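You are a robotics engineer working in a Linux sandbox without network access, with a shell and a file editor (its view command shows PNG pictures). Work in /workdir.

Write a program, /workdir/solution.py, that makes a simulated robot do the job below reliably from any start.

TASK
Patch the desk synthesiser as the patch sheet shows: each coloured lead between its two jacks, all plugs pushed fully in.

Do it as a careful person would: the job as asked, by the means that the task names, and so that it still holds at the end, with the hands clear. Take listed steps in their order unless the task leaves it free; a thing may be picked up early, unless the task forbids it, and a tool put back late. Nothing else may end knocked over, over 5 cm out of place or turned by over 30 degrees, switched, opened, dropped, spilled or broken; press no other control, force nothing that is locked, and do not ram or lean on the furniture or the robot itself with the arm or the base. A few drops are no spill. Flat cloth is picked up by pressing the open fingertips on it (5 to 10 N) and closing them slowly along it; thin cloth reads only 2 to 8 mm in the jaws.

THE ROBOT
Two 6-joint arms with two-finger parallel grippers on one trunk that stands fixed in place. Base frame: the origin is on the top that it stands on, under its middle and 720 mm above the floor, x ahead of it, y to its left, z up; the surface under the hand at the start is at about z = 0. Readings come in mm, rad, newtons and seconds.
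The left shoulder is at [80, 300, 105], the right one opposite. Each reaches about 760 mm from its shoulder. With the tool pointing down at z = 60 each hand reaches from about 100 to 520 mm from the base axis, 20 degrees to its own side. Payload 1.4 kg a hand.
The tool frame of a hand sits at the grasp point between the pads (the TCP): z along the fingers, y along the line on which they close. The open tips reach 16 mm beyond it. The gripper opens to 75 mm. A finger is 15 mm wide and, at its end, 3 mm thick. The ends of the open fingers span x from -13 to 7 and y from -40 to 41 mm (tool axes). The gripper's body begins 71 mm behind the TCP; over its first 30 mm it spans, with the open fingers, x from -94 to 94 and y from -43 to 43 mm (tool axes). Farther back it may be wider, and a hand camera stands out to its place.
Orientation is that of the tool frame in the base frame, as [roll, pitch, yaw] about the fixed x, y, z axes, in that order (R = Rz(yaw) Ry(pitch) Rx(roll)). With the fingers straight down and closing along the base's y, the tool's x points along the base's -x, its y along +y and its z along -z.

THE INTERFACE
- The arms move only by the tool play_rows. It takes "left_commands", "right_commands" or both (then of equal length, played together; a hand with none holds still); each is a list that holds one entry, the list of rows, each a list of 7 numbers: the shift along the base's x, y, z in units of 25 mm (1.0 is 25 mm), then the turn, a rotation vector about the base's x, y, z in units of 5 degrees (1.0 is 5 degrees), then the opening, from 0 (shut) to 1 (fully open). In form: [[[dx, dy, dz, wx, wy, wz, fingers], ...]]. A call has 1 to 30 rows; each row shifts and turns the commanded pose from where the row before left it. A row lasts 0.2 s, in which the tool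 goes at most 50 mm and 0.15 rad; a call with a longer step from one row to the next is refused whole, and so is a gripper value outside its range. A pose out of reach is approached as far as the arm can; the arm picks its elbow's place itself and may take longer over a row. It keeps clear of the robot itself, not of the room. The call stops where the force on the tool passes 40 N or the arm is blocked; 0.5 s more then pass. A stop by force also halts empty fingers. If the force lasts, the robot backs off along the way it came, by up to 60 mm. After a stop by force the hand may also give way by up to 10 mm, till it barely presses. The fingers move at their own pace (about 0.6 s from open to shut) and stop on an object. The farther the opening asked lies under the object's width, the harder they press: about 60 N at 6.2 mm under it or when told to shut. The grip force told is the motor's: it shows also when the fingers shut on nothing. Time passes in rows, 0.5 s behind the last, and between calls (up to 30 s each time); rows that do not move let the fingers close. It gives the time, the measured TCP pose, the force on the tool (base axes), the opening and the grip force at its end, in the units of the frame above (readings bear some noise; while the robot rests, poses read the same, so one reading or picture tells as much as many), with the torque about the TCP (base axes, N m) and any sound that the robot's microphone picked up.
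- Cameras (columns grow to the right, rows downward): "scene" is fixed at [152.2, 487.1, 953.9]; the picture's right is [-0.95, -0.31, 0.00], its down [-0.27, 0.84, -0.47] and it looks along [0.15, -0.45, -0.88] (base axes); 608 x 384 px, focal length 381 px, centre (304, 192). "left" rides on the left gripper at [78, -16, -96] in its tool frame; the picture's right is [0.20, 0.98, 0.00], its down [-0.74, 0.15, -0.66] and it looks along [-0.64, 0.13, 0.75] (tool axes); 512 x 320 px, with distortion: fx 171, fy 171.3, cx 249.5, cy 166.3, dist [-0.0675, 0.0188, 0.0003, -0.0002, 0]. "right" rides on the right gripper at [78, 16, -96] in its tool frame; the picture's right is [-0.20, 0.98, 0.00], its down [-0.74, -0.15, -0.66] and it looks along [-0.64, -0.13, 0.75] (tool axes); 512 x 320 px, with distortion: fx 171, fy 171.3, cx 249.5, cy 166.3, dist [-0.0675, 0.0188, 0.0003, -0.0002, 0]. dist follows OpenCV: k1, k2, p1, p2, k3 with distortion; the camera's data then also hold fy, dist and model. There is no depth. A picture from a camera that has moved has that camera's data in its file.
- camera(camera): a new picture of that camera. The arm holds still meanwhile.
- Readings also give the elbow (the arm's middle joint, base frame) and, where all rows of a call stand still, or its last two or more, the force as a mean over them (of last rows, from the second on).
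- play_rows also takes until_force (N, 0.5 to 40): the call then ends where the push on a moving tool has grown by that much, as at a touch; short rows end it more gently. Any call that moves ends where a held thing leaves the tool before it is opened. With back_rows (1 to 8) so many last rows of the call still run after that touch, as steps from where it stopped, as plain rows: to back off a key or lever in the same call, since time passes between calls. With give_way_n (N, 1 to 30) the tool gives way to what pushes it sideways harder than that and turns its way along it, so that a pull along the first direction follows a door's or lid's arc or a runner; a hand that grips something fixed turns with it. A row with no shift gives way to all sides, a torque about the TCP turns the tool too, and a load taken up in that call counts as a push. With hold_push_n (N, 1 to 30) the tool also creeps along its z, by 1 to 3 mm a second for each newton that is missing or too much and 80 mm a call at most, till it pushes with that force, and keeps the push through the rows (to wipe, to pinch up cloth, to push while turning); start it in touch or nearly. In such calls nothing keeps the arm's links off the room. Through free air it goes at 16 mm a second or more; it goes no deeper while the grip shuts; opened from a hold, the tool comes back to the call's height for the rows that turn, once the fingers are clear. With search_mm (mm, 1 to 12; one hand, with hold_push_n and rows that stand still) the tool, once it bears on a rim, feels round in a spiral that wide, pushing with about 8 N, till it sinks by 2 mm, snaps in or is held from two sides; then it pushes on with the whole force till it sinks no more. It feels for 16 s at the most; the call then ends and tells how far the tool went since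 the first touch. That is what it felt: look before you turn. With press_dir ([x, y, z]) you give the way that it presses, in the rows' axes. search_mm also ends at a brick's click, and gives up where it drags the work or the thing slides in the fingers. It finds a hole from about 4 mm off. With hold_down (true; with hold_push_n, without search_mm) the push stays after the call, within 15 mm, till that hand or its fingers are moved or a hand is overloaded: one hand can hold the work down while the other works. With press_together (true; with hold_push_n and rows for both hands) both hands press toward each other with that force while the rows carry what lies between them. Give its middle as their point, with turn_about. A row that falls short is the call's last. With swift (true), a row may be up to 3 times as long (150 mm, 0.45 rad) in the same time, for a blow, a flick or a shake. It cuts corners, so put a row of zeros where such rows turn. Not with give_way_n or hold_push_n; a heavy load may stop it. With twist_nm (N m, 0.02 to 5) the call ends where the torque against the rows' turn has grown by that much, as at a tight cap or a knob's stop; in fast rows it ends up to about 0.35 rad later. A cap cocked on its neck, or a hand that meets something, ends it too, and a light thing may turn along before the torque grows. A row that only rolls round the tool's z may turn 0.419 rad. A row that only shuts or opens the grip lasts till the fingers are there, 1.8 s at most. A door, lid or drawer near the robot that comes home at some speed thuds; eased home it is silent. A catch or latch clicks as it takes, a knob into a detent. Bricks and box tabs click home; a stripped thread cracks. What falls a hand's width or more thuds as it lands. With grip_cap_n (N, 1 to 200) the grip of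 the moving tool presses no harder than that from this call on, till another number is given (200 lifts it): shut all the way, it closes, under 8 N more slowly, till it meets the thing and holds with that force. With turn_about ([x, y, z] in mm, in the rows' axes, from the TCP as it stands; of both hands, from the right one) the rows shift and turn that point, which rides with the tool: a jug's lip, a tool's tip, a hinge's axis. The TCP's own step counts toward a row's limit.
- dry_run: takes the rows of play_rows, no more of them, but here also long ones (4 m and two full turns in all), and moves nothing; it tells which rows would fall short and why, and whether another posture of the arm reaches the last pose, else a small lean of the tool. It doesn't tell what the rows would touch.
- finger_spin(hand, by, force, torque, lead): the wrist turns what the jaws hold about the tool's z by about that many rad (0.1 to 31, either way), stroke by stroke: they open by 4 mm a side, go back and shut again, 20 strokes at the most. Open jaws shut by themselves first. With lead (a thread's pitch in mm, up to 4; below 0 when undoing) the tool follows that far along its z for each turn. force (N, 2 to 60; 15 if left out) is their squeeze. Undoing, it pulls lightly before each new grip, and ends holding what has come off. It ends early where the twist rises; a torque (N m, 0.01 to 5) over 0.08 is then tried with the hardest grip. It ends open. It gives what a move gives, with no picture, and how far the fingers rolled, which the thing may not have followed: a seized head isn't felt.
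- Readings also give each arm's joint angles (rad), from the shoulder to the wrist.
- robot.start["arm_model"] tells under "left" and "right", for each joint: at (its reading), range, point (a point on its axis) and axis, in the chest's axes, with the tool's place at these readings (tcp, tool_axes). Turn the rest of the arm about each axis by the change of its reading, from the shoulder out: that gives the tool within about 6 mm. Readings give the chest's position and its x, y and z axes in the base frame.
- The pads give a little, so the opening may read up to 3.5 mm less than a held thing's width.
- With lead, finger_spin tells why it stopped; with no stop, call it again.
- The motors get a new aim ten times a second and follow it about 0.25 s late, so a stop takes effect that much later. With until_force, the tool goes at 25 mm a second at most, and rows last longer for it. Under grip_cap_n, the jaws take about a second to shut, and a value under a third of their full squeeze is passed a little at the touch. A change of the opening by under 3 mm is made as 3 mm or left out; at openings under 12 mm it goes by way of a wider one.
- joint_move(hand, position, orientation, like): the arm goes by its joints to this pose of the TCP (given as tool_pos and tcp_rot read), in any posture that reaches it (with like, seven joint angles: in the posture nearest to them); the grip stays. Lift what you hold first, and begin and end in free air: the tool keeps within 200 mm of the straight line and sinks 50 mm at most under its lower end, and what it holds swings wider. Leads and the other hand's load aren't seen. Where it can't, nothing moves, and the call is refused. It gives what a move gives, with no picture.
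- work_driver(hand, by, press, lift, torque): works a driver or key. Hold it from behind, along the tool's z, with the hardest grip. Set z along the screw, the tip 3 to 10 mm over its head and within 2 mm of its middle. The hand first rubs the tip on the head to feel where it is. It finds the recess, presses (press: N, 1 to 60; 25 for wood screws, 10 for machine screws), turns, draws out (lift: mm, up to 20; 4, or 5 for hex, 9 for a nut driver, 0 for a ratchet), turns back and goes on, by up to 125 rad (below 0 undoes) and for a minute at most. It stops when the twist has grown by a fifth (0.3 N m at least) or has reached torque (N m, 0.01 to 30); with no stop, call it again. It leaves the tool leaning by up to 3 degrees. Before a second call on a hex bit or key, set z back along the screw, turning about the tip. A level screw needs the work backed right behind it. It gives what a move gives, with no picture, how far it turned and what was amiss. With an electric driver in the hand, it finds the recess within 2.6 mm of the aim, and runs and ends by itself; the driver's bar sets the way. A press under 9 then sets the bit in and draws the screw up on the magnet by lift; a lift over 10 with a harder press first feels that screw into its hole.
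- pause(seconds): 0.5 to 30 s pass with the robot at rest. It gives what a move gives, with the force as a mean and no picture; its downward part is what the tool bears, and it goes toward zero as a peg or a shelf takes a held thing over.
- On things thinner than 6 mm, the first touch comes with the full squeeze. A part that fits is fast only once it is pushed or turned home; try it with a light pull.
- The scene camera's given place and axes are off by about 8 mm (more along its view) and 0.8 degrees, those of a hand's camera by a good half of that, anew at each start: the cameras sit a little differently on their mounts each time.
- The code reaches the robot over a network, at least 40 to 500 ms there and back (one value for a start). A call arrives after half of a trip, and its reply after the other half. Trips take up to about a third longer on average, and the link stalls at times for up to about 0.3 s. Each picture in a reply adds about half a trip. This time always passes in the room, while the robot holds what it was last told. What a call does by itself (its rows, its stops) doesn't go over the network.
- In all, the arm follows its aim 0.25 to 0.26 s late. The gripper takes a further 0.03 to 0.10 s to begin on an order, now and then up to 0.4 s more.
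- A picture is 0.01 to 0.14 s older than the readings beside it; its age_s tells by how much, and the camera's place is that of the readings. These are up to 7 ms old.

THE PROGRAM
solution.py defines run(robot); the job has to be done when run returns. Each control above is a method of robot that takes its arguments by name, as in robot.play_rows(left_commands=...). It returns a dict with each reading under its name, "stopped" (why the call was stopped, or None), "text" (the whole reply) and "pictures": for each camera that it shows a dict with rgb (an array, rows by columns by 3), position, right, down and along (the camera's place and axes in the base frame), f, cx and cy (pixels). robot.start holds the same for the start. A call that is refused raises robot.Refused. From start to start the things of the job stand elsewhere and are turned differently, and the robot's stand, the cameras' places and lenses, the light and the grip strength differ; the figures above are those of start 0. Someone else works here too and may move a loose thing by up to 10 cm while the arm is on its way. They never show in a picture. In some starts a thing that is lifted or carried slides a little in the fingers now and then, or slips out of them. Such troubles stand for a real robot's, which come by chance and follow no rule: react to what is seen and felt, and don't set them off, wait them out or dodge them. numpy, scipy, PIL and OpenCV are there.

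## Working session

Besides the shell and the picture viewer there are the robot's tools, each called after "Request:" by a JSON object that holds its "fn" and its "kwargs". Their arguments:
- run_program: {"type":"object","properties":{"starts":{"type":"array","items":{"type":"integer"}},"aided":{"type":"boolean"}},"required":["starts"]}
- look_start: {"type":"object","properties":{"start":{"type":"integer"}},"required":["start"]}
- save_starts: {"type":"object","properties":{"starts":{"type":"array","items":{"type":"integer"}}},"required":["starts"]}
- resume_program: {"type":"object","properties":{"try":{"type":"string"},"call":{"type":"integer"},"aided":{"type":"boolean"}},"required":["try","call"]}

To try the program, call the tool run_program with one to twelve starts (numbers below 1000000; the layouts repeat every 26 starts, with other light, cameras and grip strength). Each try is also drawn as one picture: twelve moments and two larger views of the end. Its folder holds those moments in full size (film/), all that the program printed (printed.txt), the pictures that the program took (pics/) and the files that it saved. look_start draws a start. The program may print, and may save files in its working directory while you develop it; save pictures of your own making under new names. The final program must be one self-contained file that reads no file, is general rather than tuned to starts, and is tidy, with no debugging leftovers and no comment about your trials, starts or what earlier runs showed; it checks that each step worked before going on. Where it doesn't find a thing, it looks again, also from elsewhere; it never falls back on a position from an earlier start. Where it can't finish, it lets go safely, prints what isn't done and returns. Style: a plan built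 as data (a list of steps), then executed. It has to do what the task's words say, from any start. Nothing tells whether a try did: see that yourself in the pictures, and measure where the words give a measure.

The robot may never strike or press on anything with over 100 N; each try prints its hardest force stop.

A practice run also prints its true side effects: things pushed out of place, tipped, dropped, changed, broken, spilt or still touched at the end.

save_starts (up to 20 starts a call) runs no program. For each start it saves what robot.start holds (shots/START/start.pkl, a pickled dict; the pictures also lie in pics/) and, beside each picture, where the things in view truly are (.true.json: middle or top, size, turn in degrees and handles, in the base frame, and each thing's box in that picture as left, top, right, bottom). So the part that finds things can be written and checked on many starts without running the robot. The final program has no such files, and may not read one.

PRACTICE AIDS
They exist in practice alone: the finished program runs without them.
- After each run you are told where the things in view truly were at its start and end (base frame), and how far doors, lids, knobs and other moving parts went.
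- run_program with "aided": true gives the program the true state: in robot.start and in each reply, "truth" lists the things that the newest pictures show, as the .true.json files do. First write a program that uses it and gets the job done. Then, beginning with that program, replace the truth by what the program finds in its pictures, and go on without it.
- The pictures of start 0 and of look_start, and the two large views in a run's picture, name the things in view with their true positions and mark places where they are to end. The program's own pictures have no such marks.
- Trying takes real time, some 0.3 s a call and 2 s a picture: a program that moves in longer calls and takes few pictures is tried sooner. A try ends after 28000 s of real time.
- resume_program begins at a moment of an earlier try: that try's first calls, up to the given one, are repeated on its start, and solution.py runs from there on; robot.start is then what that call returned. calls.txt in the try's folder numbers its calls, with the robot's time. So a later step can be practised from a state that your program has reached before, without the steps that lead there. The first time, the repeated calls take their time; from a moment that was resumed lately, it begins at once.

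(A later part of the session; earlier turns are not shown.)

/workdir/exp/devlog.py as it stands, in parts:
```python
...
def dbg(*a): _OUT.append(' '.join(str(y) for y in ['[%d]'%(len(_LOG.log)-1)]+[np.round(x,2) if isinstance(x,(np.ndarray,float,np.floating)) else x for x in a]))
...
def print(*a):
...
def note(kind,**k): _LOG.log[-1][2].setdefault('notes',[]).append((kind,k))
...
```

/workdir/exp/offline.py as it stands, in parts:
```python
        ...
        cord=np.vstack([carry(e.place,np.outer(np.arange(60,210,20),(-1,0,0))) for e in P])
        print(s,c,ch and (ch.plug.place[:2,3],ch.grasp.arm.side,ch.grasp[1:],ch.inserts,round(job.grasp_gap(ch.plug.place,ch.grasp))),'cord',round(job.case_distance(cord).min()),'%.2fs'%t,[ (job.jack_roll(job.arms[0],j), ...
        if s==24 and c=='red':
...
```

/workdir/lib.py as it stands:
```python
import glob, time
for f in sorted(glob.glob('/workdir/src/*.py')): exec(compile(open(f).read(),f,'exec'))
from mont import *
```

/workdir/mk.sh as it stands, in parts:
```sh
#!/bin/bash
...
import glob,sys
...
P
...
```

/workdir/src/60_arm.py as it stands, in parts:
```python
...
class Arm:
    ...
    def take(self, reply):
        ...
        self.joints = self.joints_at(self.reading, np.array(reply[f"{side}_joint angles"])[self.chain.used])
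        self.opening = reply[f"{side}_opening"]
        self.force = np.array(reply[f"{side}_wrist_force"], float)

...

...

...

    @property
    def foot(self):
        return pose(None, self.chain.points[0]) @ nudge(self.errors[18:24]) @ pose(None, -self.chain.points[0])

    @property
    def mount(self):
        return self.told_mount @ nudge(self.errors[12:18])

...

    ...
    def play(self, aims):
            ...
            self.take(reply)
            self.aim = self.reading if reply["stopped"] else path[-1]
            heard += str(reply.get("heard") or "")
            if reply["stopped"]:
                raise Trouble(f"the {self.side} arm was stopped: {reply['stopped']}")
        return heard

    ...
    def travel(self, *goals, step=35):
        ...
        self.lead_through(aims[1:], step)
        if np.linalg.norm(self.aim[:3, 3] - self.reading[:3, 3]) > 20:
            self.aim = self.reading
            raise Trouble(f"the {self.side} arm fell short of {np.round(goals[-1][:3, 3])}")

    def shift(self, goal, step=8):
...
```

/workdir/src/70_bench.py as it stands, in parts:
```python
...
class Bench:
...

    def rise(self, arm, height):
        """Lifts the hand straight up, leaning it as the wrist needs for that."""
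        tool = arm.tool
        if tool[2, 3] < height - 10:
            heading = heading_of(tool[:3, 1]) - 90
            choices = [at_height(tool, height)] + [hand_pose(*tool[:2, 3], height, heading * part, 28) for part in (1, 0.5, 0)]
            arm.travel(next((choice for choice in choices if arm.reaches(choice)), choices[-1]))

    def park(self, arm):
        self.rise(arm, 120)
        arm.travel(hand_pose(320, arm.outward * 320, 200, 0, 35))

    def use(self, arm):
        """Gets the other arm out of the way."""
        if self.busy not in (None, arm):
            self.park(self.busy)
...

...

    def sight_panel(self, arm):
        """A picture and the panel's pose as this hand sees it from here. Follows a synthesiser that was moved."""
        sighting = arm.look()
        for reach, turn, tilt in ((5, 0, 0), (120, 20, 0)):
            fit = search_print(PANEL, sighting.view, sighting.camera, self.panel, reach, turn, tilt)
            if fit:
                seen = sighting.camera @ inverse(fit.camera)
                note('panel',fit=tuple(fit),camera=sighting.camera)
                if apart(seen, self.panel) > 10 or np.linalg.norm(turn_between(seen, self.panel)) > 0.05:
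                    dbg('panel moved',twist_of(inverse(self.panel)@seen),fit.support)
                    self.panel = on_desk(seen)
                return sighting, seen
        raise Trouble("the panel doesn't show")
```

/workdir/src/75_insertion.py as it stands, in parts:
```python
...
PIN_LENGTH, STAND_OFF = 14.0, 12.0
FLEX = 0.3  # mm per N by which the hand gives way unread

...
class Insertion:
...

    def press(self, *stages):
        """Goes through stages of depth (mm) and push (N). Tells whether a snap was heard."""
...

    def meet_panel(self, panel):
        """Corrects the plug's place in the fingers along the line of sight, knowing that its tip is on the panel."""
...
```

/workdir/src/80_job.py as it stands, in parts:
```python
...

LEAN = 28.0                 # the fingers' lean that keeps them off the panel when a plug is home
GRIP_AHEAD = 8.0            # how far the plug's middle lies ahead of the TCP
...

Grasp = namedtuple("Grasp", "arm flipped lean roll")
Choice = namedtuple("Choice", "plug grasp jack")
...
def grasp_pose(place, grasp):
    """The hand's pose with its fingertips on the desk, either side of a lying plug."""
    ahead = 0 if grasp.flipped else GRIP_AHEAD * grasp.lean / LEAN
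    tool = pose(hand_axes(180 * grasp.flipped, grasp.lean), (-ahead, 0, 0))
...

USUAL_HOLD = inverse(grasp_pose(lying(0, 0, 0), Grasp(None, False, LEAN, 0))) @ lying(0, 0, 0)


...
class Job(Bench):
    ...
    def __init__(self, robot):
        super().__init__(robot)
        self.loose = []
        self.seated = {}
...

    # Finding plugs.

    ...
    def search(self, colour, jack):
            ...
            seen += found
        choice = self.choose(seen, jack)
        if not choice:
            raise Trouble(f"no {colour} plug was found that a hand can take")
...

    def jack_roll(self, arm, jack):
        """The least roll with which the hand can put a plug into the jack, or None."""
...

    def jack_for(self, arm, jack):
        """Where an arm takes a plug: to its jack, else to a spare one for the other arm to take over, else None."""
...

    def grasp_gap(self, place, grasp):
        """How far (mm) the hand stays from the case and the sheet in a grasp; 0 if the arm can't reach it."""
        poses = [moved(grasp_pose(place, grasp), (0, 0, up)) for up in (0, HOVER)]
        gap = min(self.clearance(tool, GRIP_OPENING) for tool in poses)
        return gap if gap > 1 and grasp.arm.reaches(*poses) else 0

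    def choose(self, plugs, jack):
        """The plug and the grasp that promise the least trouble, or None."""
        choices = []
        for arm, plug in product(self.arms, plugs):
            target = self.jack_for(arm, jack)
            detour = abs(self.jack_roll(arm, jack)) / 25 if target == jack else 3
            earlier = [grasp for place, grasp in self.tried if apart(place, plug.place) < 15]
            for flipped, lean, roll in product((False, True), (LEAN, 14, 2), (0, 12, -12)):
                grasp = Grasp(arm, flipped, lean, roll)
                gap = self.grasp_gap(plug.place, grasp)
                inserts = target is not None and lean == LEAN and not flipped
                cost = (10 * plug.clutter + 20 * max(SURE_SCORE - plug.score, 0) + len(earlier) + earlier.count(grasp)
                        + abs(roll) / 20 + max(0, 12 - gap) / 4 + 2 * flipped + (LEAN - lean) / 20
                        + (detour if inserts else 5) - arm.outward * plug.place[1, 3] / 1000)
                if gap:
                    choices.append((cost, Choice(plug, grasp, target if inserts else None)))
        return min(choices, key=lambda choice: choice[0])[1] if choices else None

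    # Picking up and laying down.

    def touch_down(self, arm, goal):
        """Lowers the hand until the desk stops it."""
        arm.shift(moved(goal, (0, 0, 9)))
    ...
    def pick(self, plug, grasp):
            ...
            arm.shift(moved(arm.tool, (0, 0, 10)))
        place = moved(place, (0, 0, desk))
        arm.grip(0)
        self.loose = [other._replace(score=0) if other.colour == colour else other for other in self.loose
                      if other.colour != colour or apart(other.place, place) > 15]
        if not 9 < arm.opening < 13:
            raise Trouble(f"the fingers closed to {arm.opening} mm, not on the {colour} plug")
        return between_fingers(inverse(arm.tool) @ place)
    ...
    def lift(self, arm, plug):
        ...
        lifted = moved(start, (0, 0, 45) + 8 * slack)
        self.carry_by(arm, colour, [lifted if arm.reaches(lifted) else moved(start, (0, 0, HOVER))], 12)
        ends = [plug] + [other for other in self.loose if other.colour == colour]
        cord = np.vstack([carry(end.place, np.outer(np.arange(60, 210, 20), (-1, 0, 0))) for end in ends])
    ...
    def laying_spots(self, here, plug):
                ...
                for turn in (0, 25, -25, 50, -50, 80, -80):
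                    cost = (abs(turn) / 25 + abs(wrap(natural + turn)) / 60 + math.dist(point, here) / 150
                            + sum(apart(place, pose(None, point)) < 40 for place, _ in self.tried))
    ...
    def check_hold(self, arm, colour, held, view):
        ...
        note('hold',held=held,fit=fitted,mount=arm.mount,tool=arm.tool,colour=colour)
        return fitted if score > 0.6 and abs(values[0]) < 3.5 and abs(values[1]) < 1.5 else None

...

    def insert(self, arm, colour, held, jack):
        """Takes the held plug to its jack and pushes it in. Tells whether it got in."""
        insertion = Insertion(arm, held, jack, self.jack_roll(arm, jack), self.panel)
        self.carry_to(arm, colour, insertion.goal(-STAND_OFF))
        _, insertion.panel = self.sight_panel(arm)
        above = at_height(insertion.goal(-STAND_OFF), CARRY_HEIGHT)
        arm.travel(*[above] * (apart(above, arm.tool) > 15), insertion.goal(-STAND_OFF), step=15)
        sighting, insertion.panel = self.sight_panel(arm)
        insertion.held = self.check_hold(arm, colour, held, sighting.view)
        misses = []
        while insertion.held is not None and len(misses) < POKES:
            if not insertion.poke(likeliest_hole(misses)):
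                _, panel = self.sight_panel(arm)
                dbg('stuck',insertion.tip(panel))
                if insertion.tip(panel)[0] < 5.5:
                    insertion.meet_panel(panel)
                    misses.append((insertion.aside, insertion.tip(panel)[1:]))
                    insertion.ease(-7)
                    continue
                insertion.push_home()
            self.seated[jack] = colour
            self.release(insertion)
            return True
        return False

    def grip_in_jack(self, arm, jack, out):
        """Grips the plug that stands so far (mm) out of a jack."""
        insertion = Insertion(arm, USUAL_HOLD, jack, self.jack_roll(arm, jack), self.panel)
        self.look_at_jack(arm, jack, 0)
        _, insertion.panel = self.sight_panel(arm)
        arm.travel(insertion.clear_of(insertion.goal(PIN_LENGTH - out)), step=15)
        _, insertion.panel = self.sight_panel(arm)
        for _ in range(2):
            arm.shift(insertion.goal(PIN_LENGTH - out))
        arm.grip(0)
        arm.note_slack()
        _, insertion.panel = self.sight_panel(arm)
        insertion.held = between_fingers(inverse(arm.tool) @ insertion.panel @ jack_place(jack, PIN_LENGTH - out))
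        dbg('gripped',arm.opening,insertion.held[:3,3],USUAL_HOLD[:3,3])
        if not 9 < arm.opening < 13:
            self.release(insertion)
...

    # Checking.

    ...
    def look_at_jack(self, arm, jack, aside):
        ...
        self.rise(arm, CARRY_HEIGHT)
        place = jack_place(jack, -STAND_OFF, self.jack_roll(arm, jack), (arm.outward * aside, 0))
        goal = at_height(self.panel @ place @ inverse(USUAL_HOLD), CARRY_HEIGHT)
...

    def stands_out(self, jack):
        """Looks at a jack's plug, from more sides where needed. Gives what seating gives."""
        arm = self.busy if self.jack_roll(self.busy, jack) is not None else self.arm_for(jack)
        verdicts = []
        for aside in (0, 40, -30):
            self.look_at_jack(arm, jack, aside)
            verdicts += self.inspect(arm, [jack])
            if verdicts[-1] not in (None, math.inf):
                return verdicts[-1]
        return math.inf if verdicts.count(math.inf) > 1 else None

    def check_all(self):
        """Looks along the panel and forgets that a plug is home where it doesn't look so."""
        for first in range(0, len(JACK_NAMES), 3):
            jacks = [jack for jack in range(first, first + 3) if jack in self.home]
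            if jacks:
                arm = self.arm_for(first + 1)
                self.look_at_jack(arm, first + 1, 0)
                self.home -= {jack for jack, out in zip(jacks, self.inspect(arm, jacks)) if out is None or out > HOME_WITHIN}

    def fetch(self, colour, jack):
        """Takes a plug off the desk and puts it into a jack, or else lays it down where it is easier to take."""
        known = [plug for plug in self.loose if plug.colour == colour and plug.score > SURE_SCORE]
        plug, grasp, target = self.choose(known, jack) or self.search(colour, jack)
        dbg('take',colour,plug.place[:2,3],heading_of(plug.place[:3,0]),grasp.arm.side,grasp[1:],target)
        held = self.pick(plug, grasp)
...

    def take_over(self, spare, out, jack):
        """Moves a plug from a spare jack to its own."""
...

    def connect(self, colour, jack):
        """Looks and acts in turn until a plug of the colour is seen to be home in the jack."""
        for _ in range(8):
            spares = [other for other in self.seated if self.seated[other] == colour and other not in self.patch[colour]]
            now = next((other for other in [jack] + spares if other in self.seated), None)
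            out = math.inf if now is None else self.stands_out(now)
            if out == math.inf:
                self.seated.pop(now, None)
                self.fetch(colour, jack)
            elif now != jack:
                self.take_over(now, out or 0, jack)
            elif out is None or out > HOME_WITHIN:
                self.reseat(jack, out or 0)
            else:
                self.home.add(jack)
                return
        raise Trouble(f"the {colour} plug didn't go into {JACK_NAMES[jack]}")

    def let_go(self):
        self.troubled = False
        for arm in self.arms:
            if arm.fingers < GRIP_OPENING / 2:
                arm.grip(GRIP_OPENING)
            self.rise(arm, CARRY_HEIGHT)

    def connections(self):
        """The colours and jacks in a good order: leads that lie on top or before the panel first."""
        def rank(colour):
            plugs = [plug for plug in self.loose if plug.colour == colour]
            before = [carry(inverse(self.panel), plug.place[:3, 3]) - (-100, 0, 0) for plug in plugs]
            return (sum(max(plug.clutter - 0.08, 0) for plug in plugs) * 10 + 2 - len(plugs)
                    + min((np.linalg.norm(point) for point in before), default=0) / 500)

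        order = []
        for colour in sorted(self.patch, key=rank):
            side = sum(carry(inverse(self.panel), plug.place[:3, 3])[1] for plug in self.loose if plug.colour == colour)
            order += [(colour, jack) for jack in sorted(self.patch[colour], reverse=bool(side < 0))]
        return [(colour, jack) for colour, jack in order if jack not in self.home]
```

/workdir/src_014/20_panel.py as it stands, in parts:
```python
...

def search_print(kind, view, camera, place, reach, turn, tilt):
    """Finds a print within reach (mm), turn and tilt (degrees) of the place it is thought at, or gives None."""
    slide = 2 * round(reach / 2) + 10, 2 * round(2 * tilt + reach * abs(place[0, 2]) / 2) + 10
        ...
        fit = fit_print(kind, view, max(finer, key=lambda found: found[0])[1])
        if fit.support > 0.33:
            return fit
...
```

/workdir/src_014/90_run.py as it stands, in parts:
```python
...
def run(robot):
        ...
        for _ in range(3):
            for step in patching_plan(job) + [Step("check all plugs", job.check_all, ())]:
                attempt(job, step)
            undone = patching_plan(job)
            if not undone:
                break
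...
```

```bash
cd /workdir; python3 - <<'E'
from lib import *
np.set_printoptions(linewidth=200,suppress=True,precision=1)
for run,a,b in (('017_start7',84,112),('017_start1',148,158)):
    L=log(run); rb=type('R',(),{})(); rb.start=L[0][2]; A={s:Arm(rb,s) for s in('left','right')}
    for i,(n,k,r) in enumerate(L[:b]):
        if n!='play_rows': continue
        side=list(k)[0].split('_')[0]; arm=A[side]; aim=arm.aim
        for row in k[side+'_commands'][0]:
            row=np.array(row); aim=pose(cv2.Rodrigues(np.radians(row[3:6]*5))[0]@aim[:3,:3],aim[:3,3]+row[:3]*25)
        arm.take(r); arm.aim=arm.reading if r['stopped'] else aim
        if i>=a: print(i,side,len(k[side+'_commands'][0]),'aim',aim[:3,3],'read',arm.reading[:3,3],arm.force,r['stopped'] or '',[str(v)[:150] for kk,v in r.items() if 'reach' in kk])
E
```

```text
85 right 3 aim [233.2 243.9  42.9] read [233.  240.3  46.1] [ 0.4  0.3 -0.2]  []
86 right 3 aim [234.2 244.1  41.1] read [233.4 241.6  43.9] [ 0.2 -2.2 -0.4]  []
87 right 22 aim [366.3 227.7  76.8] read [249.9 240.1  42.7] [-5.5 -2.1 -1.1]  ['row 9 (row 9: the arm would meet the other arm; short by 5.0 mm and 0.017 rad)']
89 right 4 aim [357.7 229.6  74.1] read [249.4 240.3  43. ] [-4.3 -2.3  0.9]  []
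90 right 6 aim [383.6 221.4  84.8] read [251.2 240.   43. ] [-5.7 -1.9 -2.1]  ['row 3 (row 3: the arm would meet the other arm; short by 4.0 mm and 0.017 rad)']
91 right 6 aim [411.  211.3  96.4] read [251.  240.1  42.9] [-4.3  1.9 -0.5]  ['row 1 (row 1: the arm would meet the other arm; short by 8.0 mm and 0.017 rad)']
92 right 25 aim [245.  243.8  41.4] read [223.9 246.6  37.4] [-2.2 -6.4 -1.5]  ['row 10 (row 10: the arm would meet the other arm; short by 3.0 mm and 0.017 rad)']
93 right 2 aim [245.  243.8  41.4] read [223.4 247.3  37. ] [-0.7  0.7 -0.4]  []
94 right 9 aim [227.6 238.9 109. ] read [203.9 243.4 104.1] [ 0.4 -2.7 -1.4]  []
95 right 3 aim [252.1 233.4 113.8] read [225.6 239.2 109.6] [-0.5 -1.6 -0.4]  []
97 right 4 aim [254.8 194.1 113.4] read [229.5 199.5 104.7] [-0.8  2.6 -0.3]  []
100 right 3 aim [253.3 194.6 128.5] read [228.  197.7 120.9] [-0.1 -1.2 -0.3]  []
101 right 18 aim [ 341.6 -329.2  204.7] read [ 319.2 -322.8  196.8] [-0.2  0.1 -0.2]  []
102 left 7 aim [194.6 223.1 145.1] read [196.7 223.  144.2] [0.7 0.2 1. ]  []
104 left 7 aim [326.1 313.1 203.4] read [322.9 311.3 204.5] [-0.6 -0.5  0.1]  []
105 right 20 aim [243.5 230.1  84.3] read [224.4 234.1  77.4] [-0.4 -2.4 -1. ]  []
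107 right 8 aim [240.5 233.   40.4] read [224.4 234.1  77.4] [-0.7 -2.7 -0.7]  ['row 1 (row 1: the arm would meet the other arm; short by 7.0 mm and 0.0 rad)']
108 right 15 aim [236.9 235.9 -19.4] read [224.3 234.2  77.4] [-0.6 -2.7 -1.3]  ['row 1 (row 1: the arm would meet the other arm; short by 4.0 mm and 0.0 rad)']
110 right 2 aim [236.9 235.9 -19.4] read [225.4 234.6  77.9] [1.5 4.4 0. ]  []
111 right 2 aim [236.9 235.9 -19.4] read [224.6 234.8  73.6] [0.1 1.7 0.3]  []
148 right 6 aim [ 355.  -289.8   74.9] read [ 358.6 -295.2   72.8] [-0.6  0.3  0.3]  []
150 right 8 aim [ 350.6 -281.5   30.9] read [ 356.6 -290.    43.6] [-5.2 -0.1 12.6]  []
151 right 9 aim [ 347.5 -278.1    0.1] read [ 362.  -305.1   25.3] [-0.9 -1.2  0.6] stopped in row 9 (right hand): the force on the tool passed its limit at 40 N (the readings are from after the stop); the commanded pose is now the measured one []
152 right 5 aim [ 362.6 -305.3  105.6] read [ 362.2 -301.8  102. ] [-0.1 -0.7 -1. ]  []
153 right 8 aim [ 355.9 -291.4   75.4] read [ 356.8 -287.1   74.3] [0.5 0.2 0.6]  []
155 right 8 aim [ 354.5 -292.4   30.4] read [ 355.5 -286.5   33.8] [-1.3  0.   2.8]  []
156 right 7 aim [ 354.2 -294.     9.7] read [ 352.5 -285.6   22.7] [-5.7 -1.7  9.6]  []
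```

```bash
cd /workdir; cp -r src src_017; python3 - <<'E'
import re
def sub(f,a,b,n=1):
    s=open(f).read(); assert s.count(a)>=1,(f,a); assert n==0 or s.count(a)==n,(f,a,s.count(a)); open(f,'w').write(s.replace(a,b))
f='src/20_panel.py'
sub(f,'''def search_print(kind, view, camera, place, reach, turn, tilt):
    """Finds a print within reach (mm), turn and tilt (degrees) of the place it is thought at, or gives None."""''','''def search_print(kind, view, camera, place, reach, turn, tilt, least_support=0.33):
    """Finds a print within reach (mm), turn and tilt (degrees) of the place it is thought at, or gives None."""''')
sub(f,'if fit.support > 0.33:','if fit.support > least_support:')
f='src/60_arm.py'
sub(f,'''        self.opening = reply[f"{side}_opening"]
''','''        self.opening, self.clock = reply[f"{side}_opening"], reply["clock"]
''')
sub(f,'''    @property
    def tool(self):
''','''    @property
    def holds_plug(self):
        return 9 < self.opening < 13

    @property
    def tool(self):
''')
sub(f,'''            self.aim = self.reading if reply["stopped"] else path[-1]
            heard += str(reply.get("heard") or "")
            if reply["stopped"]:
                raise Trouble(f"the {self.side} arm was stopped: {reply['stopped']}")
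''','''            stop = reply["stopped"] or next((key for key in reply if "out of reach" in key), None)
            if stop:
                self.aim = self.reading
                raise Trouble(f"the {self.side} arm was stopped: {stop}")
            self.aim = path[-1]
            heard += str(reply.get("heard") or "")
''')
sub(f,'''        if np.linalg.norm(self.aim[:3, 3] - self.reading[:3, 3]) > 20:
            self.aim = self.reading
            raise Trouble(f"the {self.side} arm fell short of {np.round(goals[-1][:3, 3])}")
''','''        if apart(self.aim, self.reading) > 22:
            self.relax()
            raise Trouble(f"the {self.side} arm fell short of {np.round(goals[-1][:3, 3])}")

    def relax(self):
        """Takes the command back to where the hand is, so that it presses on nothing."""
        if apart(self.aim, self.reading) > 15:
            self.lead_through([self.reading], 10)
        if apart(self.aim, self.reading) > 15:
            self.aim = self.reading
''')
f='src/70_bench.py'
s=open(f).read()
a=s.index('    def rise(self'); b=s.index('    def use(self')
s=s[:a]+'''    def rise(self, arm, height):
        """Lifts the hand. It turns and draws toward the middle of its reach only as far as the joints need."""
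        tool = arm.tool
        if tool[2, 3] < height - 10:
            heading = heading_of(tool[:3, 1]) - 90
            turned = [at_height(tool, height)] + [hand_pose(*tool[:2, 3], height, heading * part, 28) for part in (1, 0.5, 0)]
            inward = unit((340 - tool[0, 3], arm.outward * 300 - tool[1, 3], 0))
            choices = [moved(choice, pull * inward) for pull in (0, 20, 50, 120) for choice in turned]
            arm.travel(next((choice for choice in choices if arm.reaches(choice)), choices[-1]))

    def park(self, arm):
        self.rise(arm, 130)
        arm.travel(hand_pose(320, arm.outward * 330, 200, 0, 35), hand_pose(265, arm.outward * 490, 240, arm.outward * 40, 35))

'''+s[b:]
a=s.index('    def sight_panel(self')
s=s[:a]+'''    def sight_panel(self, arm):
        """A picture and the panel's pose as this hand sees it from here. Follows a synthesiser that was moved."""
        sighting = arm.look()
        for reach, turn, least_support in ((5, 0, 0.28), (25, 8, 0.28), (120, 20, 0.3), (5, 0, 0.15)):
            fit = search_print(PANEL, sighting.view, sighting.camera, self.panel, reach, turn, 0, least_support)
            if fit:
                seen = sighting.camera @ inverse(fit.camera)
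                note('panel',fit=tuple(fit),camera=sighting.camera)
                if fit.support<0.33 or reach>5: dbg('panel weak',fit.support,reach)
                if apart(seen, self.panel) > 10 or np.linalg.norm(turn_between(seen, self.panel)) > 0.05:
                    dbg('panel moved',twist_of(inverse(self.panel)@seen),fit.support)
                    self.panel = on_desk(seen)
                return sighting, seen
        raise Trouble("the panel doesn't show")
'''
open(f,'w').write(s)
f='src/75_insertion.py'
s=open(f).read()
a=s.index('    def press(self'); b=s.index('    def meet_panel')
s=s[:a]+'''    def press(self, *stages, downward=0.0):
        """Goes through stages of depth (mm) and push (N), a share of it downward. Tells whether a snap was heard."""
        mouth, way = carry(self.panel, jack_point(self.jack)), self.panel[:3, :3] @ (1, 0, -downward)
        self.force = stages[-1][1]
        heard = self.arm.lead_through([self.arm.pressing(self.goal(depth), force * way, mouth) for depth, force in stages], 10)
        dbg('press',np.array(max(stages,key=lambda s:abs(s[1]))),self.tip(),self.arm.force,heard)
        return "snap" in heard

    def poke(self, aside):
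        """Lines the pin up, brings it to the panel without force, then pushes. Tells whether it snapped home."""
        self.aside = aside
        for _ in range(3):
            self.arm.shift(self.goal(-5))
            if np.linalg.norm(self.tip()[1:] - aside) < 1.2:
                break
        dbg('aimed',aside,self.tip())
        self.arm.note_slack()
        return self.press((3, 0), (3, 0), (9, 11), *[(15, 16)] * 3, (12, LIGHT_PUSH))

    def push_home(self, *forces):
        """Pushes a plug that is in its jack harder and harder, until it snaps or the synthesiser gives way."""
        for force in forces:
            depth = self.tip()[0]
            if self.press(*[(depth + 2, force)] * 3, (depth, LIGHT_PUSH), downward=0.2):
                return True
            if self.tip()[0] > PIN_LENGTH + FLEX * LIGHT_PUSH + 6:
                break
        return False

    def pull_out(self):
        """Pulls harder and harder until the plug is out. Tells whether it came."""
        for force in (8, 12, 16):
            depth = self.tip()[0]
            self.press(*[(depth - 4, -force)] * 2, (depth - 4, -4))
            if self.tip()[0] < 3:
                self.press((-STAND_OFF, 0))
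                return True
        return False

    def ease(self, *depths):
        """Takes the force off without moving the plug, then draws back to the given depths."""
        self.press((self.tip()[0] - FLEX * self.force, 0), *((depth, 0) for depth in depths))

'''+s[b:]
s=s.replace("FLEX = 0.3 ","LIGHT_PUSH = 9.0\nFLEX = 0.3 ")
open(f,'w').write(s)
E
grep -n "out of reach" -r runs/017*/dbg.txt | head -3; python3 - <<'E'
from lib import *
import glob
for d in sorted(glob.glob('runs/017*')):
    L=log(d[5:])[:400]
    print(d,[(i,str(v)[:70]) for i,(n,k,r) in enumerate(L) for kk,v in r.items() if 'out of reach' in kk][:3])
E
```

```text
runs/017_start1 []
runs/017_start10 []
runs/017_start12 []
runs/017_start18 []
runs/017_start21 [(233, "row 1 (row 1: the arm would meet the robot's body; short by 3.0 mm and"), (234, "row 1 (row 1: the arm would meet the robot's body; short by 7.0 mm and"), (235, "row 1 (row 1: the arm would meet the robot's body; short by 5.0 mm and")]
runs/017_start22 []
runs/017_start23 []
runs/017_start24 [(295, 'row 1 (row 1: the arm would meet the other arm; short by 5.0 mm and 0.'), (296, 'row 1 (row 1: the arm would meet the other arm; short by 4.0 mm and 0.')]
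runs/017_start5 []
runs/017_start6 []
runs/017_start7 [(87, 'row 9 (row 9: the arm would meet the other arm; short by 5.0 mm and 0.'), (90, 'row 3 (row 3: the arm would meet the other arm; short by 4.0 mm and 0.'), (91, 'row 1 (row 1: the arm would meet the other arm; short by 8.0 mm and 0.')]
runs/017_start9 []
```

```bash
cd /workdir; python3 - <<'E'
def sub(f,a,b,n=1):
    s=open(f).read(); assert s.count(a)>=1,(f,a); assert n==0 or s.count(a)==n,(f,a,s.count(a)); open(f,'w').write(s.replace(a,b))
def between(f,a,b,new):
    s=open(f).read(); i=s.index(a); j=s.index(b,i) if b else len(s); open(f,'w').write(s[:i]+new+s[j:])
f='src/80_job.py'
between(f,'LEAN = 28.0','Grasp = named','''# For each lean of the fingers (degrees), how far (mm) the plug's middle lies ahead of the TCP.
# The first two keep the fingers off the panel when the plug is home; with the others it is only moved elsewhere.
GRIP_AHEAD = {28: 8.0, 21: 9.5, 12: 3.5, 2: 0.5}
LEAN, INSERTING_LEANS = 28, (28, 21)
GRIP_OPENING, PANEL_OPENING = 28.0, 24.0
HOVER, CARRY_HEIGHT = 55.0, 105.0
SURE_SCORE = 0.8
POKES = 5
CORD_BEND, CORD_SPAN = 150.0, 300.0  # from a plug to the bend of its cord, and to its other plug at the most
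HOME_WITHIN, UNSNAPPED = 2.5, 6.0    # how far (mm) a plug may seem to stand out, and where it rests before the snap
TIME_LIMIT = 1300.0

''')
sub(f,'ahead = 0 if grasp.flipped else GRIP_AHEAD * grasp.lean / LEAN','ahead = 0 if grasp.flipped else GRIP_AHEAD[grasp.lean]')
sub(f,'''USUAL_HOLD = inverse(grasp_pose(lying(0, 0, 0), Grasp(None, False, LEAN, 0))) @ lying(0, 0, 0)
''','''def usual_hold(lean=LEAN):
    """The place of a plug in the tool frame when all has gone as planned."""
    return inverse(grasp_pose(lying(0, 0, 0), Grasp(None, False, lean, 0))) @ lying(0, 0, 0)
''')
between(f,'        self.loose = []','    # Finding plugs','''        self.loose = []     # the plugs seen on the desk
        self.tried = []     # places and grasps of earlier picks
        self.poked = {}     # jack: the colour that was last aimed at it
        self.seated = {}    # jack: the colour thought to be in it
        self.firm = set()   # jacks whose plug snapped, or went no farther
        self.home = set()   # jacks whose plug was seen to be fully in
        self.troubled = False

    @property
    def late(self):
        return max(arm.clock for arm in self.arms) > TIME_LIMIT

''')
sub(f,'''        choice = self.choose(seen, jack)
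''','''        choice = self.choose([plug for plug in seen if not self.grasps_tried(plug)], jack)
''')
between(f,'    def jack_roll(self','    def jack_for','''    def jack_roll(self, arm, jack, lean=LEAN):
        """The least roll with which the hand can put a plug into the jack, or None."""
        for roll in (0, 10, -10, 20, -20, 30, -30):
            goals = [self.panel @ jack_place(jack, depth, roll) @ inverse(usual_hold(lean))
                     for depth in (-STAND_OFF, PIN_LENGTH + 25)]
            if arm.reaches(*goals, at_height(goals[0], CARRY_HEIGHT)):
                return roll
        return None

''')
between(f,'    def grasp_gap(self','    # Picking up','''    def grasp_gap(self, place, grasp):
        """How far (mm) the hand stays from the case and the sheet in a grasp. Minus infinity rules the grasp out."""
        poses = [moved(grasp_pose(place, grasp), (0, 0, up)) for up in (0, HOVER)]
        gap = min(self.clearance(tool, GRIP_OPENING) for tool in poses)
        return gap if gap > -3 and grasp.arm.reaches(*poses) else -math.inf

    def grasps_tried(self, plug):
        return [grasp for place, grasp in self.tried if apart(place, plug.place) < 15]

    def choose(self, plugs, jack):
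        """The plug and the grasp that promise the least trouble, or None."""
        least, best = math.inf, None
        for arm, lean in product(self.arms, GRIP_AHEAD):
            target = self.jack_for(arm, jack) if lean in INSERTING_LEANS else None
            jack_roll = None if target is None else self.jack_roll(arm, target, lean)
            for plug, flipped, roll in product(plugs, (False, True), (0, 12, -12, 24, -24)):
                grasp, earlier = Grasp(arm, flipped, lean, roll), self.grasps_tried(plug)
                inserts = jack_roll is not None and not flipped
                cost = (10 * plug.clutter + 20 * max(SURE_SCORE - plug.score, 0) + len(earlier) + earlier.count(grasp)
                        + (roll / 18) ** 2 + 2 * flipped + (LEAN - lean) / 20 - arm.outward * plug.place[1, 3] / 1000
                        + (abs(jack_roll) / 25 + 3 * (target != jack) + 0.5 * (lean != LEAN) if inserts else 4))
                if cost < least:
                    cost += min(self.grasp_gap(plug.place, grasp) - 12, 0) ** 2 / 36
                    if cost < least:
                        least, best = cost, Choice(plug, grasp, target if inserts else None)
        return best

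''')
sub(f,'''        place = moved(place, (0, 0, desk))
        arm.grip(0)
''','''        place = moved(place, (0, 0, desk))
        if abs(grasp.roll) > 15:  # the lower fingertip leaves the desk as it closes
            arm.grip(17)
            arm.lead_through([moved(arm.aim, (0, 0, -4))], 5)
        arm.grip(0)
''')
sub(f,'''        if not 9 < arm.opening < 13:
            raise Trouble(f"the fingers closed''','''        if not arm.holds_plug:
            raise Trouble(f"the fingers closed''')
sub(f,'''        if not 9 < arm.opening < 13:
            raise Trouble(f"the {colour} plug slipped''','''        if not arm.holds_plug:
            raise Trouble(f"the {colour} plug slipped''')
sub(f,'''        self.carry_by(arm, colour, [lifted if arm.reaches(lifted) else moved(start, (0, 0, HOVER))], 12)
''','''        if not arm.reaches(lifted) or self.clearance(lifted, arm.opening) < 10:
            lifted = moved(start, (0, 0, HOVER))
        self.carry_by(arm, colour, [lifted], 12)
''')
sub(f,'''cost = (abs(turn) / 25 + abs(wrap(natural + turn)) / 60 + math''','''cost = (abs(turn) / 25 + (wrap(natural + turn) / 55) ** 2 + math''')
sub(f,'return fitted if score > 0.6 and abs(values[0]) < 3.5 and','return fitted if score > 0.6 and abs(values[0]) < 4.5 and')
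between(f,'    def insert(self','    # Checking.','''    def insert(self, arm, colour, held, jack):
        """Takes the held plug to its jack and pushes it in. Tells whether it got in."""
        lean = min(INSERTING_LEANS, key=lambda lean: np.linalg.norm(usual_hold(lean)[:3, 0] - held[:3, 0]))
        roll = self.jack_roll(arm, jack, lean)
        if roll is None:
            return False
        insertion = Insertion(arm, held, jack, roll, self.panel)
        self.carry_to(arm, colour, insertion.goal(-STAND_OFF))
        _, insertion.panel = self.sight_panel(arm)
        above = at_height(insertion.goal(-STAND_OFF), CARRY_HEIGHT)
        arm.travel(*[above] * (apart(above, arm.tool) > 15), insertion.goal(-STAND_OFF), step=15)
        sighting, insertion.panel = self.sight_panel(arm)
        insertion.held = self.check_hold(arm, colour, held, sighting.view)
        misses = []
        while insertion.held is not None and arm.holds_plug and len(misses) < POKES:
            self.poked[jack] = self.seated[jack] = colour
            snapped = insertion.poke(likeliest_hole(misses))
            if not snapped:
                _, panel = self.sight_panel(arm)
                dbg('stuck',insertion.tip(panel))
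                if insertion.tip(panel)[0] < 5:
                    insertion.meet_panel(panel)
                    misses.append((insertion.aside, insertion.tip(panel)[1:]))
                    insertion.ease(-7)
                    del self.seated[jack]
                    continue
                snapped = insertion.push_home(18, 21)
            if snapped:
                self.firm.add(jack)
            self.release(insertion)
            return True
        if not arm.holds_plug:
            raise Trouble(f"the {colour} plug slipped out of the fingers")
        return False

    def vacate(self, jack):
        self.seated.pop(jack, None)
        self.firm.discard(jack)
        self.home.discard(jack)

    def grip_in_jack(self, arm, jack, out):
        """Grips the plug that stands so far (mm) out of a jack."""
        self.look_at_jack(arm, jack, 0)
        insertion = Insertion(arm, usual_hold(), jack, self.jack_roll(arm, jack) or 0, self.sight_panel(arm)[1])
        arm.travel(insertion.clear_of(insertion.goal(PIN_LENGTH - out)), step=15)
        _, insertion.panel = self.sight_panel(arm)
        for _ in range(2):
            arm.shift(insertion.goal(PIN_LENGTH - out))
        arm.grip(0)
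        arm.note_slack()
        _, insertion.panel = self.sight_panel(arm)
        insertion.held = between_fingers(inverse(arm.tool) @ insertion.panel @ jack_place(jack, PIN_LENGTH - out))
        dbg('gripped',arm.opening,insertion.held[:3,3],usual_hold()[:3,3])
        if not arm.holds_plug:
            self.release(insertion)
            if arm.opening < 9:
                self.vacate(jack)
                self.poked.pop(jack, None)
            raise Trouble(f"the fingers found no plug in {JACK_NAMES[jack]}")
        return insertion

    def reseat(self, jack, out):
        """Pushes home a plug that stands out of its jack."""
        insertion = self.grip_in_jack(self.arm_for(jack), jack, out)
        insertion.push_home(15, 18, 21, 24, 27)
        self.firm.add(jack)
        self.release(insertion)

    def replug(self, old, out, jack):
        """Takes a plug out of a jack and puts it into the same or another one."""
        arm, colour = self.arm_for(jack), self.seated[old]
        insertion = self.grip_in_jack(arm, old, out)
        if not insertion.pull_out():
            self.release(insertion)
            raise Trouble(f"the plug didn't come out of {JACK_NAMES[old]}")
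        self.vacate(old)
        if not self.insert(arm, colour, insertion.held, jack):
            self.lay_down(arm, Plug(colour, arm.tool @ insertion.held, 0, 0), insertion.held, jack)

''')
sub(f,'''        if not arm.holds_plug:
            self.release(insertion)
            if arm.opening < 9:
                self.vacate(jack)
                self.poked.pop(jack, None)
''','''        if not arm.holds_plug:
            if arm.opening < 9:
                self.vacate(jack)
                self.poked.pop(jack, None)
            self.release(insertion)
''')
sub(f,'''jack_place(jack, -STAND_OFF, self.jack_roll(arm, jack), (arm''','''jack_place(jack, -STAND_OFF, self.jack_roll(arm, jack) or 0, (arm''')
sub(f,'USUAL_HOLD','usual_hold()',0)
between(f,'    def stands_out(self','    def fetch(self','''    def stands_out(self, jack):
        """How far (mm) a jack's plug stands out, infinite if it is gone. Looks from more sides where needed."""
        arm = self.busy if self.jack_roll(self.busy, jack) is not None else self.arm_for(jack)
        verdicts = []
        for aside in (0, 40, -30):
            self.look_at_jack(arm, jack, aside)
            verdicts += self.inspect(arm, [jack])
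            if verdicts[-1] not in (None, math.inf):
                return verdicts[-1]
        return math.inf if verdicts.count(math.inf) > 1 else 0 if jack in self.firm else UNSNAPPED

    def check_all(self):
        """Looks along the panel and forgets that a plug is home where it doesn't look so."""
        for first in range(0, len(JACK_NAMES), 3):
            jacks = [jack for jack in range(first, first + 3) if jack in self.home]
            if jacks:
                arm = self.arm_for(first + 1)
                self.look_at_jack(arm, first + 1, 0)
                for jack, out in zip(jacks, self.inspect(arm, jacks)):
                    if (out is None or out > HOME_WITHIN) and self.stands_out(jack) > HOME_WITHIN:
                        self.home.discard(jack)

    # Putting it together.

''')
between(f,'    def take_over(self','    def connections(self','''    def connect(self, colour, jack):
        """Looks and acts in turn until a plug of the colour is seen to be home in the jack."""
        self.seated.update({other: colour for other in self.poked if self.poked[other] == colour
                            and (other == jack or other not in self.patch[colour])})
        pushes = 0
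        for _ in range(8):
            spares = [other for other in self.seated if self.seated[other] == colour and other not in self.patch[colour]]
            now = next((other for other in [jack] + spares if other in self.seated), None)
            out = math.inf if now is None else self.stands_out(now)
            if now == jack and out <= HOME_WITHIN:
                self.home.add(jack)
                return
            if self.late:
                break
            if now is None:
                self.fetch(colour, jack)
            elif out == math.inf:
                self.vacate(now)
            elif now == jack and pushes < 2:
                pushes += 1
                self.reseat(jack, out)
            else:
                pushes = 0
                self.replug(now, out, jack)
        raise Trouble(f"the {colour} plug didn't go into {JACK_NAMES[jack]}")

    def let_go(self):
        """After a trouble: stops pressing, sets down what a hand carries, opens it and lifts it."""
        self.troubled = False
        for arm in self.arms:
            arm.relax()
            low = at_height(arm.tool, 25)
            if arm.holds_plug and arm.tool[2, 3] > 60 and self.clearance(low, GRIP_OPENING) > 5 and arm.reaches(low):
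                arm.travel(low, step=15)
            if arm.fingers < PANEL_OPENING:
                arm.grip(PANEL_OPENING)
            self.rise(arm, CARRY_HEIGHT)

''')
f='src/90_run.py'
sub(f,'''            for step in patching_plan(job) + [Step("check all plugs", job.check_all, ())]:
                attempt(job, step)
''','''            for step in patching_plan(job) + [Step("check all plugs", job.check_all, ())]:
                if not job.late:
                    attempt(job, step)
''')
E
./mk.sh; python3 - <<'E'
import sys; sys.path.insert(0,'exp')
from lib import *
np.set_printoptions(linewidth=200,suppress=True,precision=1)
rb=type('R',(),{})(); rb.start=start(0); job=Job(rb)
for lean in (28,21):
    g=job.panel@jack_place(3,PIN_LENGTH)@inverse(usual_hold(lean)); print(lean,job.clearance(g,11),usual_hold(lean)[:3,3])
for a in job.arms:
    for g in (hand_pose(320, a.outward * 330, 200, 0, 35), hand_pose(265, a.outward * 490, 240, a.outward * 40, 35)):
        j=a.joints_for(g); print(a.reaches(g),j, a.chain.place(j)[1][2:4])
E
sed -i 's/ch.inserts/ch.jack/' exp/offline.py; python3 exp/offline.py | cut -c1-170
```

```text
28 4.005762117955002 [-2.2  0.  12.8]
21 1.6774233745721858 [-5.1  0.  13.2]
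True [-0.1 -0.4  1.9  1.   1.5 -0.1] [[-19.7 287.9 349. ]
 [219.  323.8 422.3]]
True [-0.8 -0.3  1.7  1.1  1.5 -0.1] [[ 22.3 263.8 358.9]
 [188.9 422.6 462.1]]
True [-0.1 -0.4  1.9  1.   1.5 -0.1] [[ -19.7 -288.1  348.9]
 [ 219.  -323.7  422.3]]
True [-0.8 -0.3  1.7  1.1  1.5 -0.1] [[  22.2 -263.9  358.8]
 [ 188.9 -422.6  462.1]]
2 red (array([526., 451.]), 'left', (False, 28, 0), 0, 161) cord 165 0.25s [(0, 30), (0, 10)]
2 yellow (array([ 503., -289.]), 'right', (False, 28, 0), 8, 74) cord 80 0.95s [(0, 0), (0, 20)]
2 blue (array([326., 354.]), 'left', (False, 28, 0), 3, 80) cord 145 0.16s [(0, 10), (0, 0)]
2 green (array([ 337., -347.]), 'right', (False, 28, 0), 10, 137) cord 167 1.07s [(0, 0), (0, 0)]
2 orange (array([ 460., -425.]), 'right', (False, 28, 0), 11, 176) cord 158 1.01s [(-10, 0), (0, 0)]
6 red (array([491., 482.]), 'left', (False, 28, 0), 0, 120) cord 120 0.32s [(0, 30), (0, 20)]
6 yellow (array([ 405., -193.]), 'right', (False, 28, 0), 8, 30) cord 37 0.30s [(0, 0), (0, 20)]
6 blue (array([412., 386.]), 'left', (False, 28, -12), 3, 9) cord -18 0.15s [(0, 10), (0, 0)]
6 green (array([ 348., -274.]), 'right', (False, 28, 0), 10, 113) cord 131 0.24s [(0, 0), (0, 0)]
6 orange (array([ 519., -343.]), 'right', (False, 28, 0), 11, 191) cord 204 0.78s [(0, 0), (0, 0)]
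7 red (array([329., 475.]), 'left', (False, 28, 0), 1, 117) cord 123 0.51s [(None, 30), (0, 20)]
7 yellow (array([ 443., -191.]), 'right', (False, 28, 0), 8, 55) cord 71 1.39s [(0, 0), (10, 20)]
7 blue (array([429., 416.]), 'left', (False, 28, 0), 3, 31) cord 5 0.25s [(0, 10), (0, 0)]
7 green (array([ 464., -293.]), 'right', (False, 28, 0), 10, 150) cord 178 0.94s [(0, 0), (0, 0)]
7 orange (array([ 499., -386.]), 'right', (False, 28, 0), 11, 236) cord 263 0.95s [(0, 0), (0, 0)]
10 red (array([530., 503.]), 'left', (False, 28, 0), 0, 111) cord 75 0.87s [(0, None), (0, 30)]
10 yellow (array([ 514., -224.]), 'right', (False, 28, 0), 8, 73) cord 101 0.89s [(0, 0), (0, None)]
10 blue (array([341., 407.]), 'left', (False, 28, 0), 3, 57) cord 126 0.23s [(0, 20), (0, 10)]
10 green (array([ 357., -262.]), 'right', (False, 28, 0), 10, 89) cord 79 1.04s [(0, 0), (0, 0)]
10 orange (array([ 467., -408.]), 'right', (False, 28, 0), 11, 244) cord 255 0.97s [(0, 0), (0, 0)]
12 red (array([542., 456.]), 'left', (False, 28, 0), 0, 127) cord 95 0.27s [(0, 20), (0, 10)]
12 yellow (array([ 504., -287.]), 'right', (False, 28, 0), 8, 84) cord 109 0.90s [(0, 0), (0, 20)]
12 blue (array([289., 262.]), 'left', (False, 28, 0), 3, 41) cord 101 0.10s [(0, 0), (0, 0)]
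12 green (array([ 517., -371.]), 'right', (False, 28, 0), 10, 167) cord 186 0.84s [(0, 0), (0, 0)]
12 orange (array([ 375., -437.]), 'right', (False, 28, 0), 11, 218) cord 217 0.95s [(0, 0), (0, 0)]
24 red (array([539., 359.]), 'left', (False, 28, -12), 0, 7) cord -47 0.26s [(0, 20), (0, 10)]
[True, True, True]
868 0.02420949935913086 [(2.4, array([446., 389.]), 72), (2.4, array([446., 389.]), 47), (2.8, array([446., 389.]), 22), (3.1, array([416., 387.]), 62), (3.3, array([416.
24 yellow (array([ 334., -252.]), 'right', (False, 28, 0), 8, 62) cord 133 0.85s [(0, 0), (0, 20)]
24 blue (array([460., 380.]), 'left', (False, 28, 0), 3, 69) cord 75 0.10s [(0, 0), (0, 0)]
24 green (array([ 443., -324.]), 'right', (False, 28, 0), 10, 110) cord 108 0.81s [(0, 0), (0, 0)]
24 orange (array([ 500., -416.]), 'right', (False, 28, 0), 11, 219) cord 248 0.98s [(0, 0), (0, 0)]
```

```bash
cd /workdir; python3 - <<'E'
f='src/80_job.py'; s=open(f).read()
s=s.replace('''        self.seated.pop(jack, None)
        self.firm.discard(jack)''','''        self.seated.pop(jack, None)
        self.firm.discard(jack)''').replace('''        self.vacate(old)
''','''        self.vacate(old)
        self.poked.pop(old, None)
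''')
open(f,'w').write(s)
E
./mk.sh; python3 -m pyflakes solution.py 2>&1 | head
```

```text
python3.13: No module named pyflakes
```

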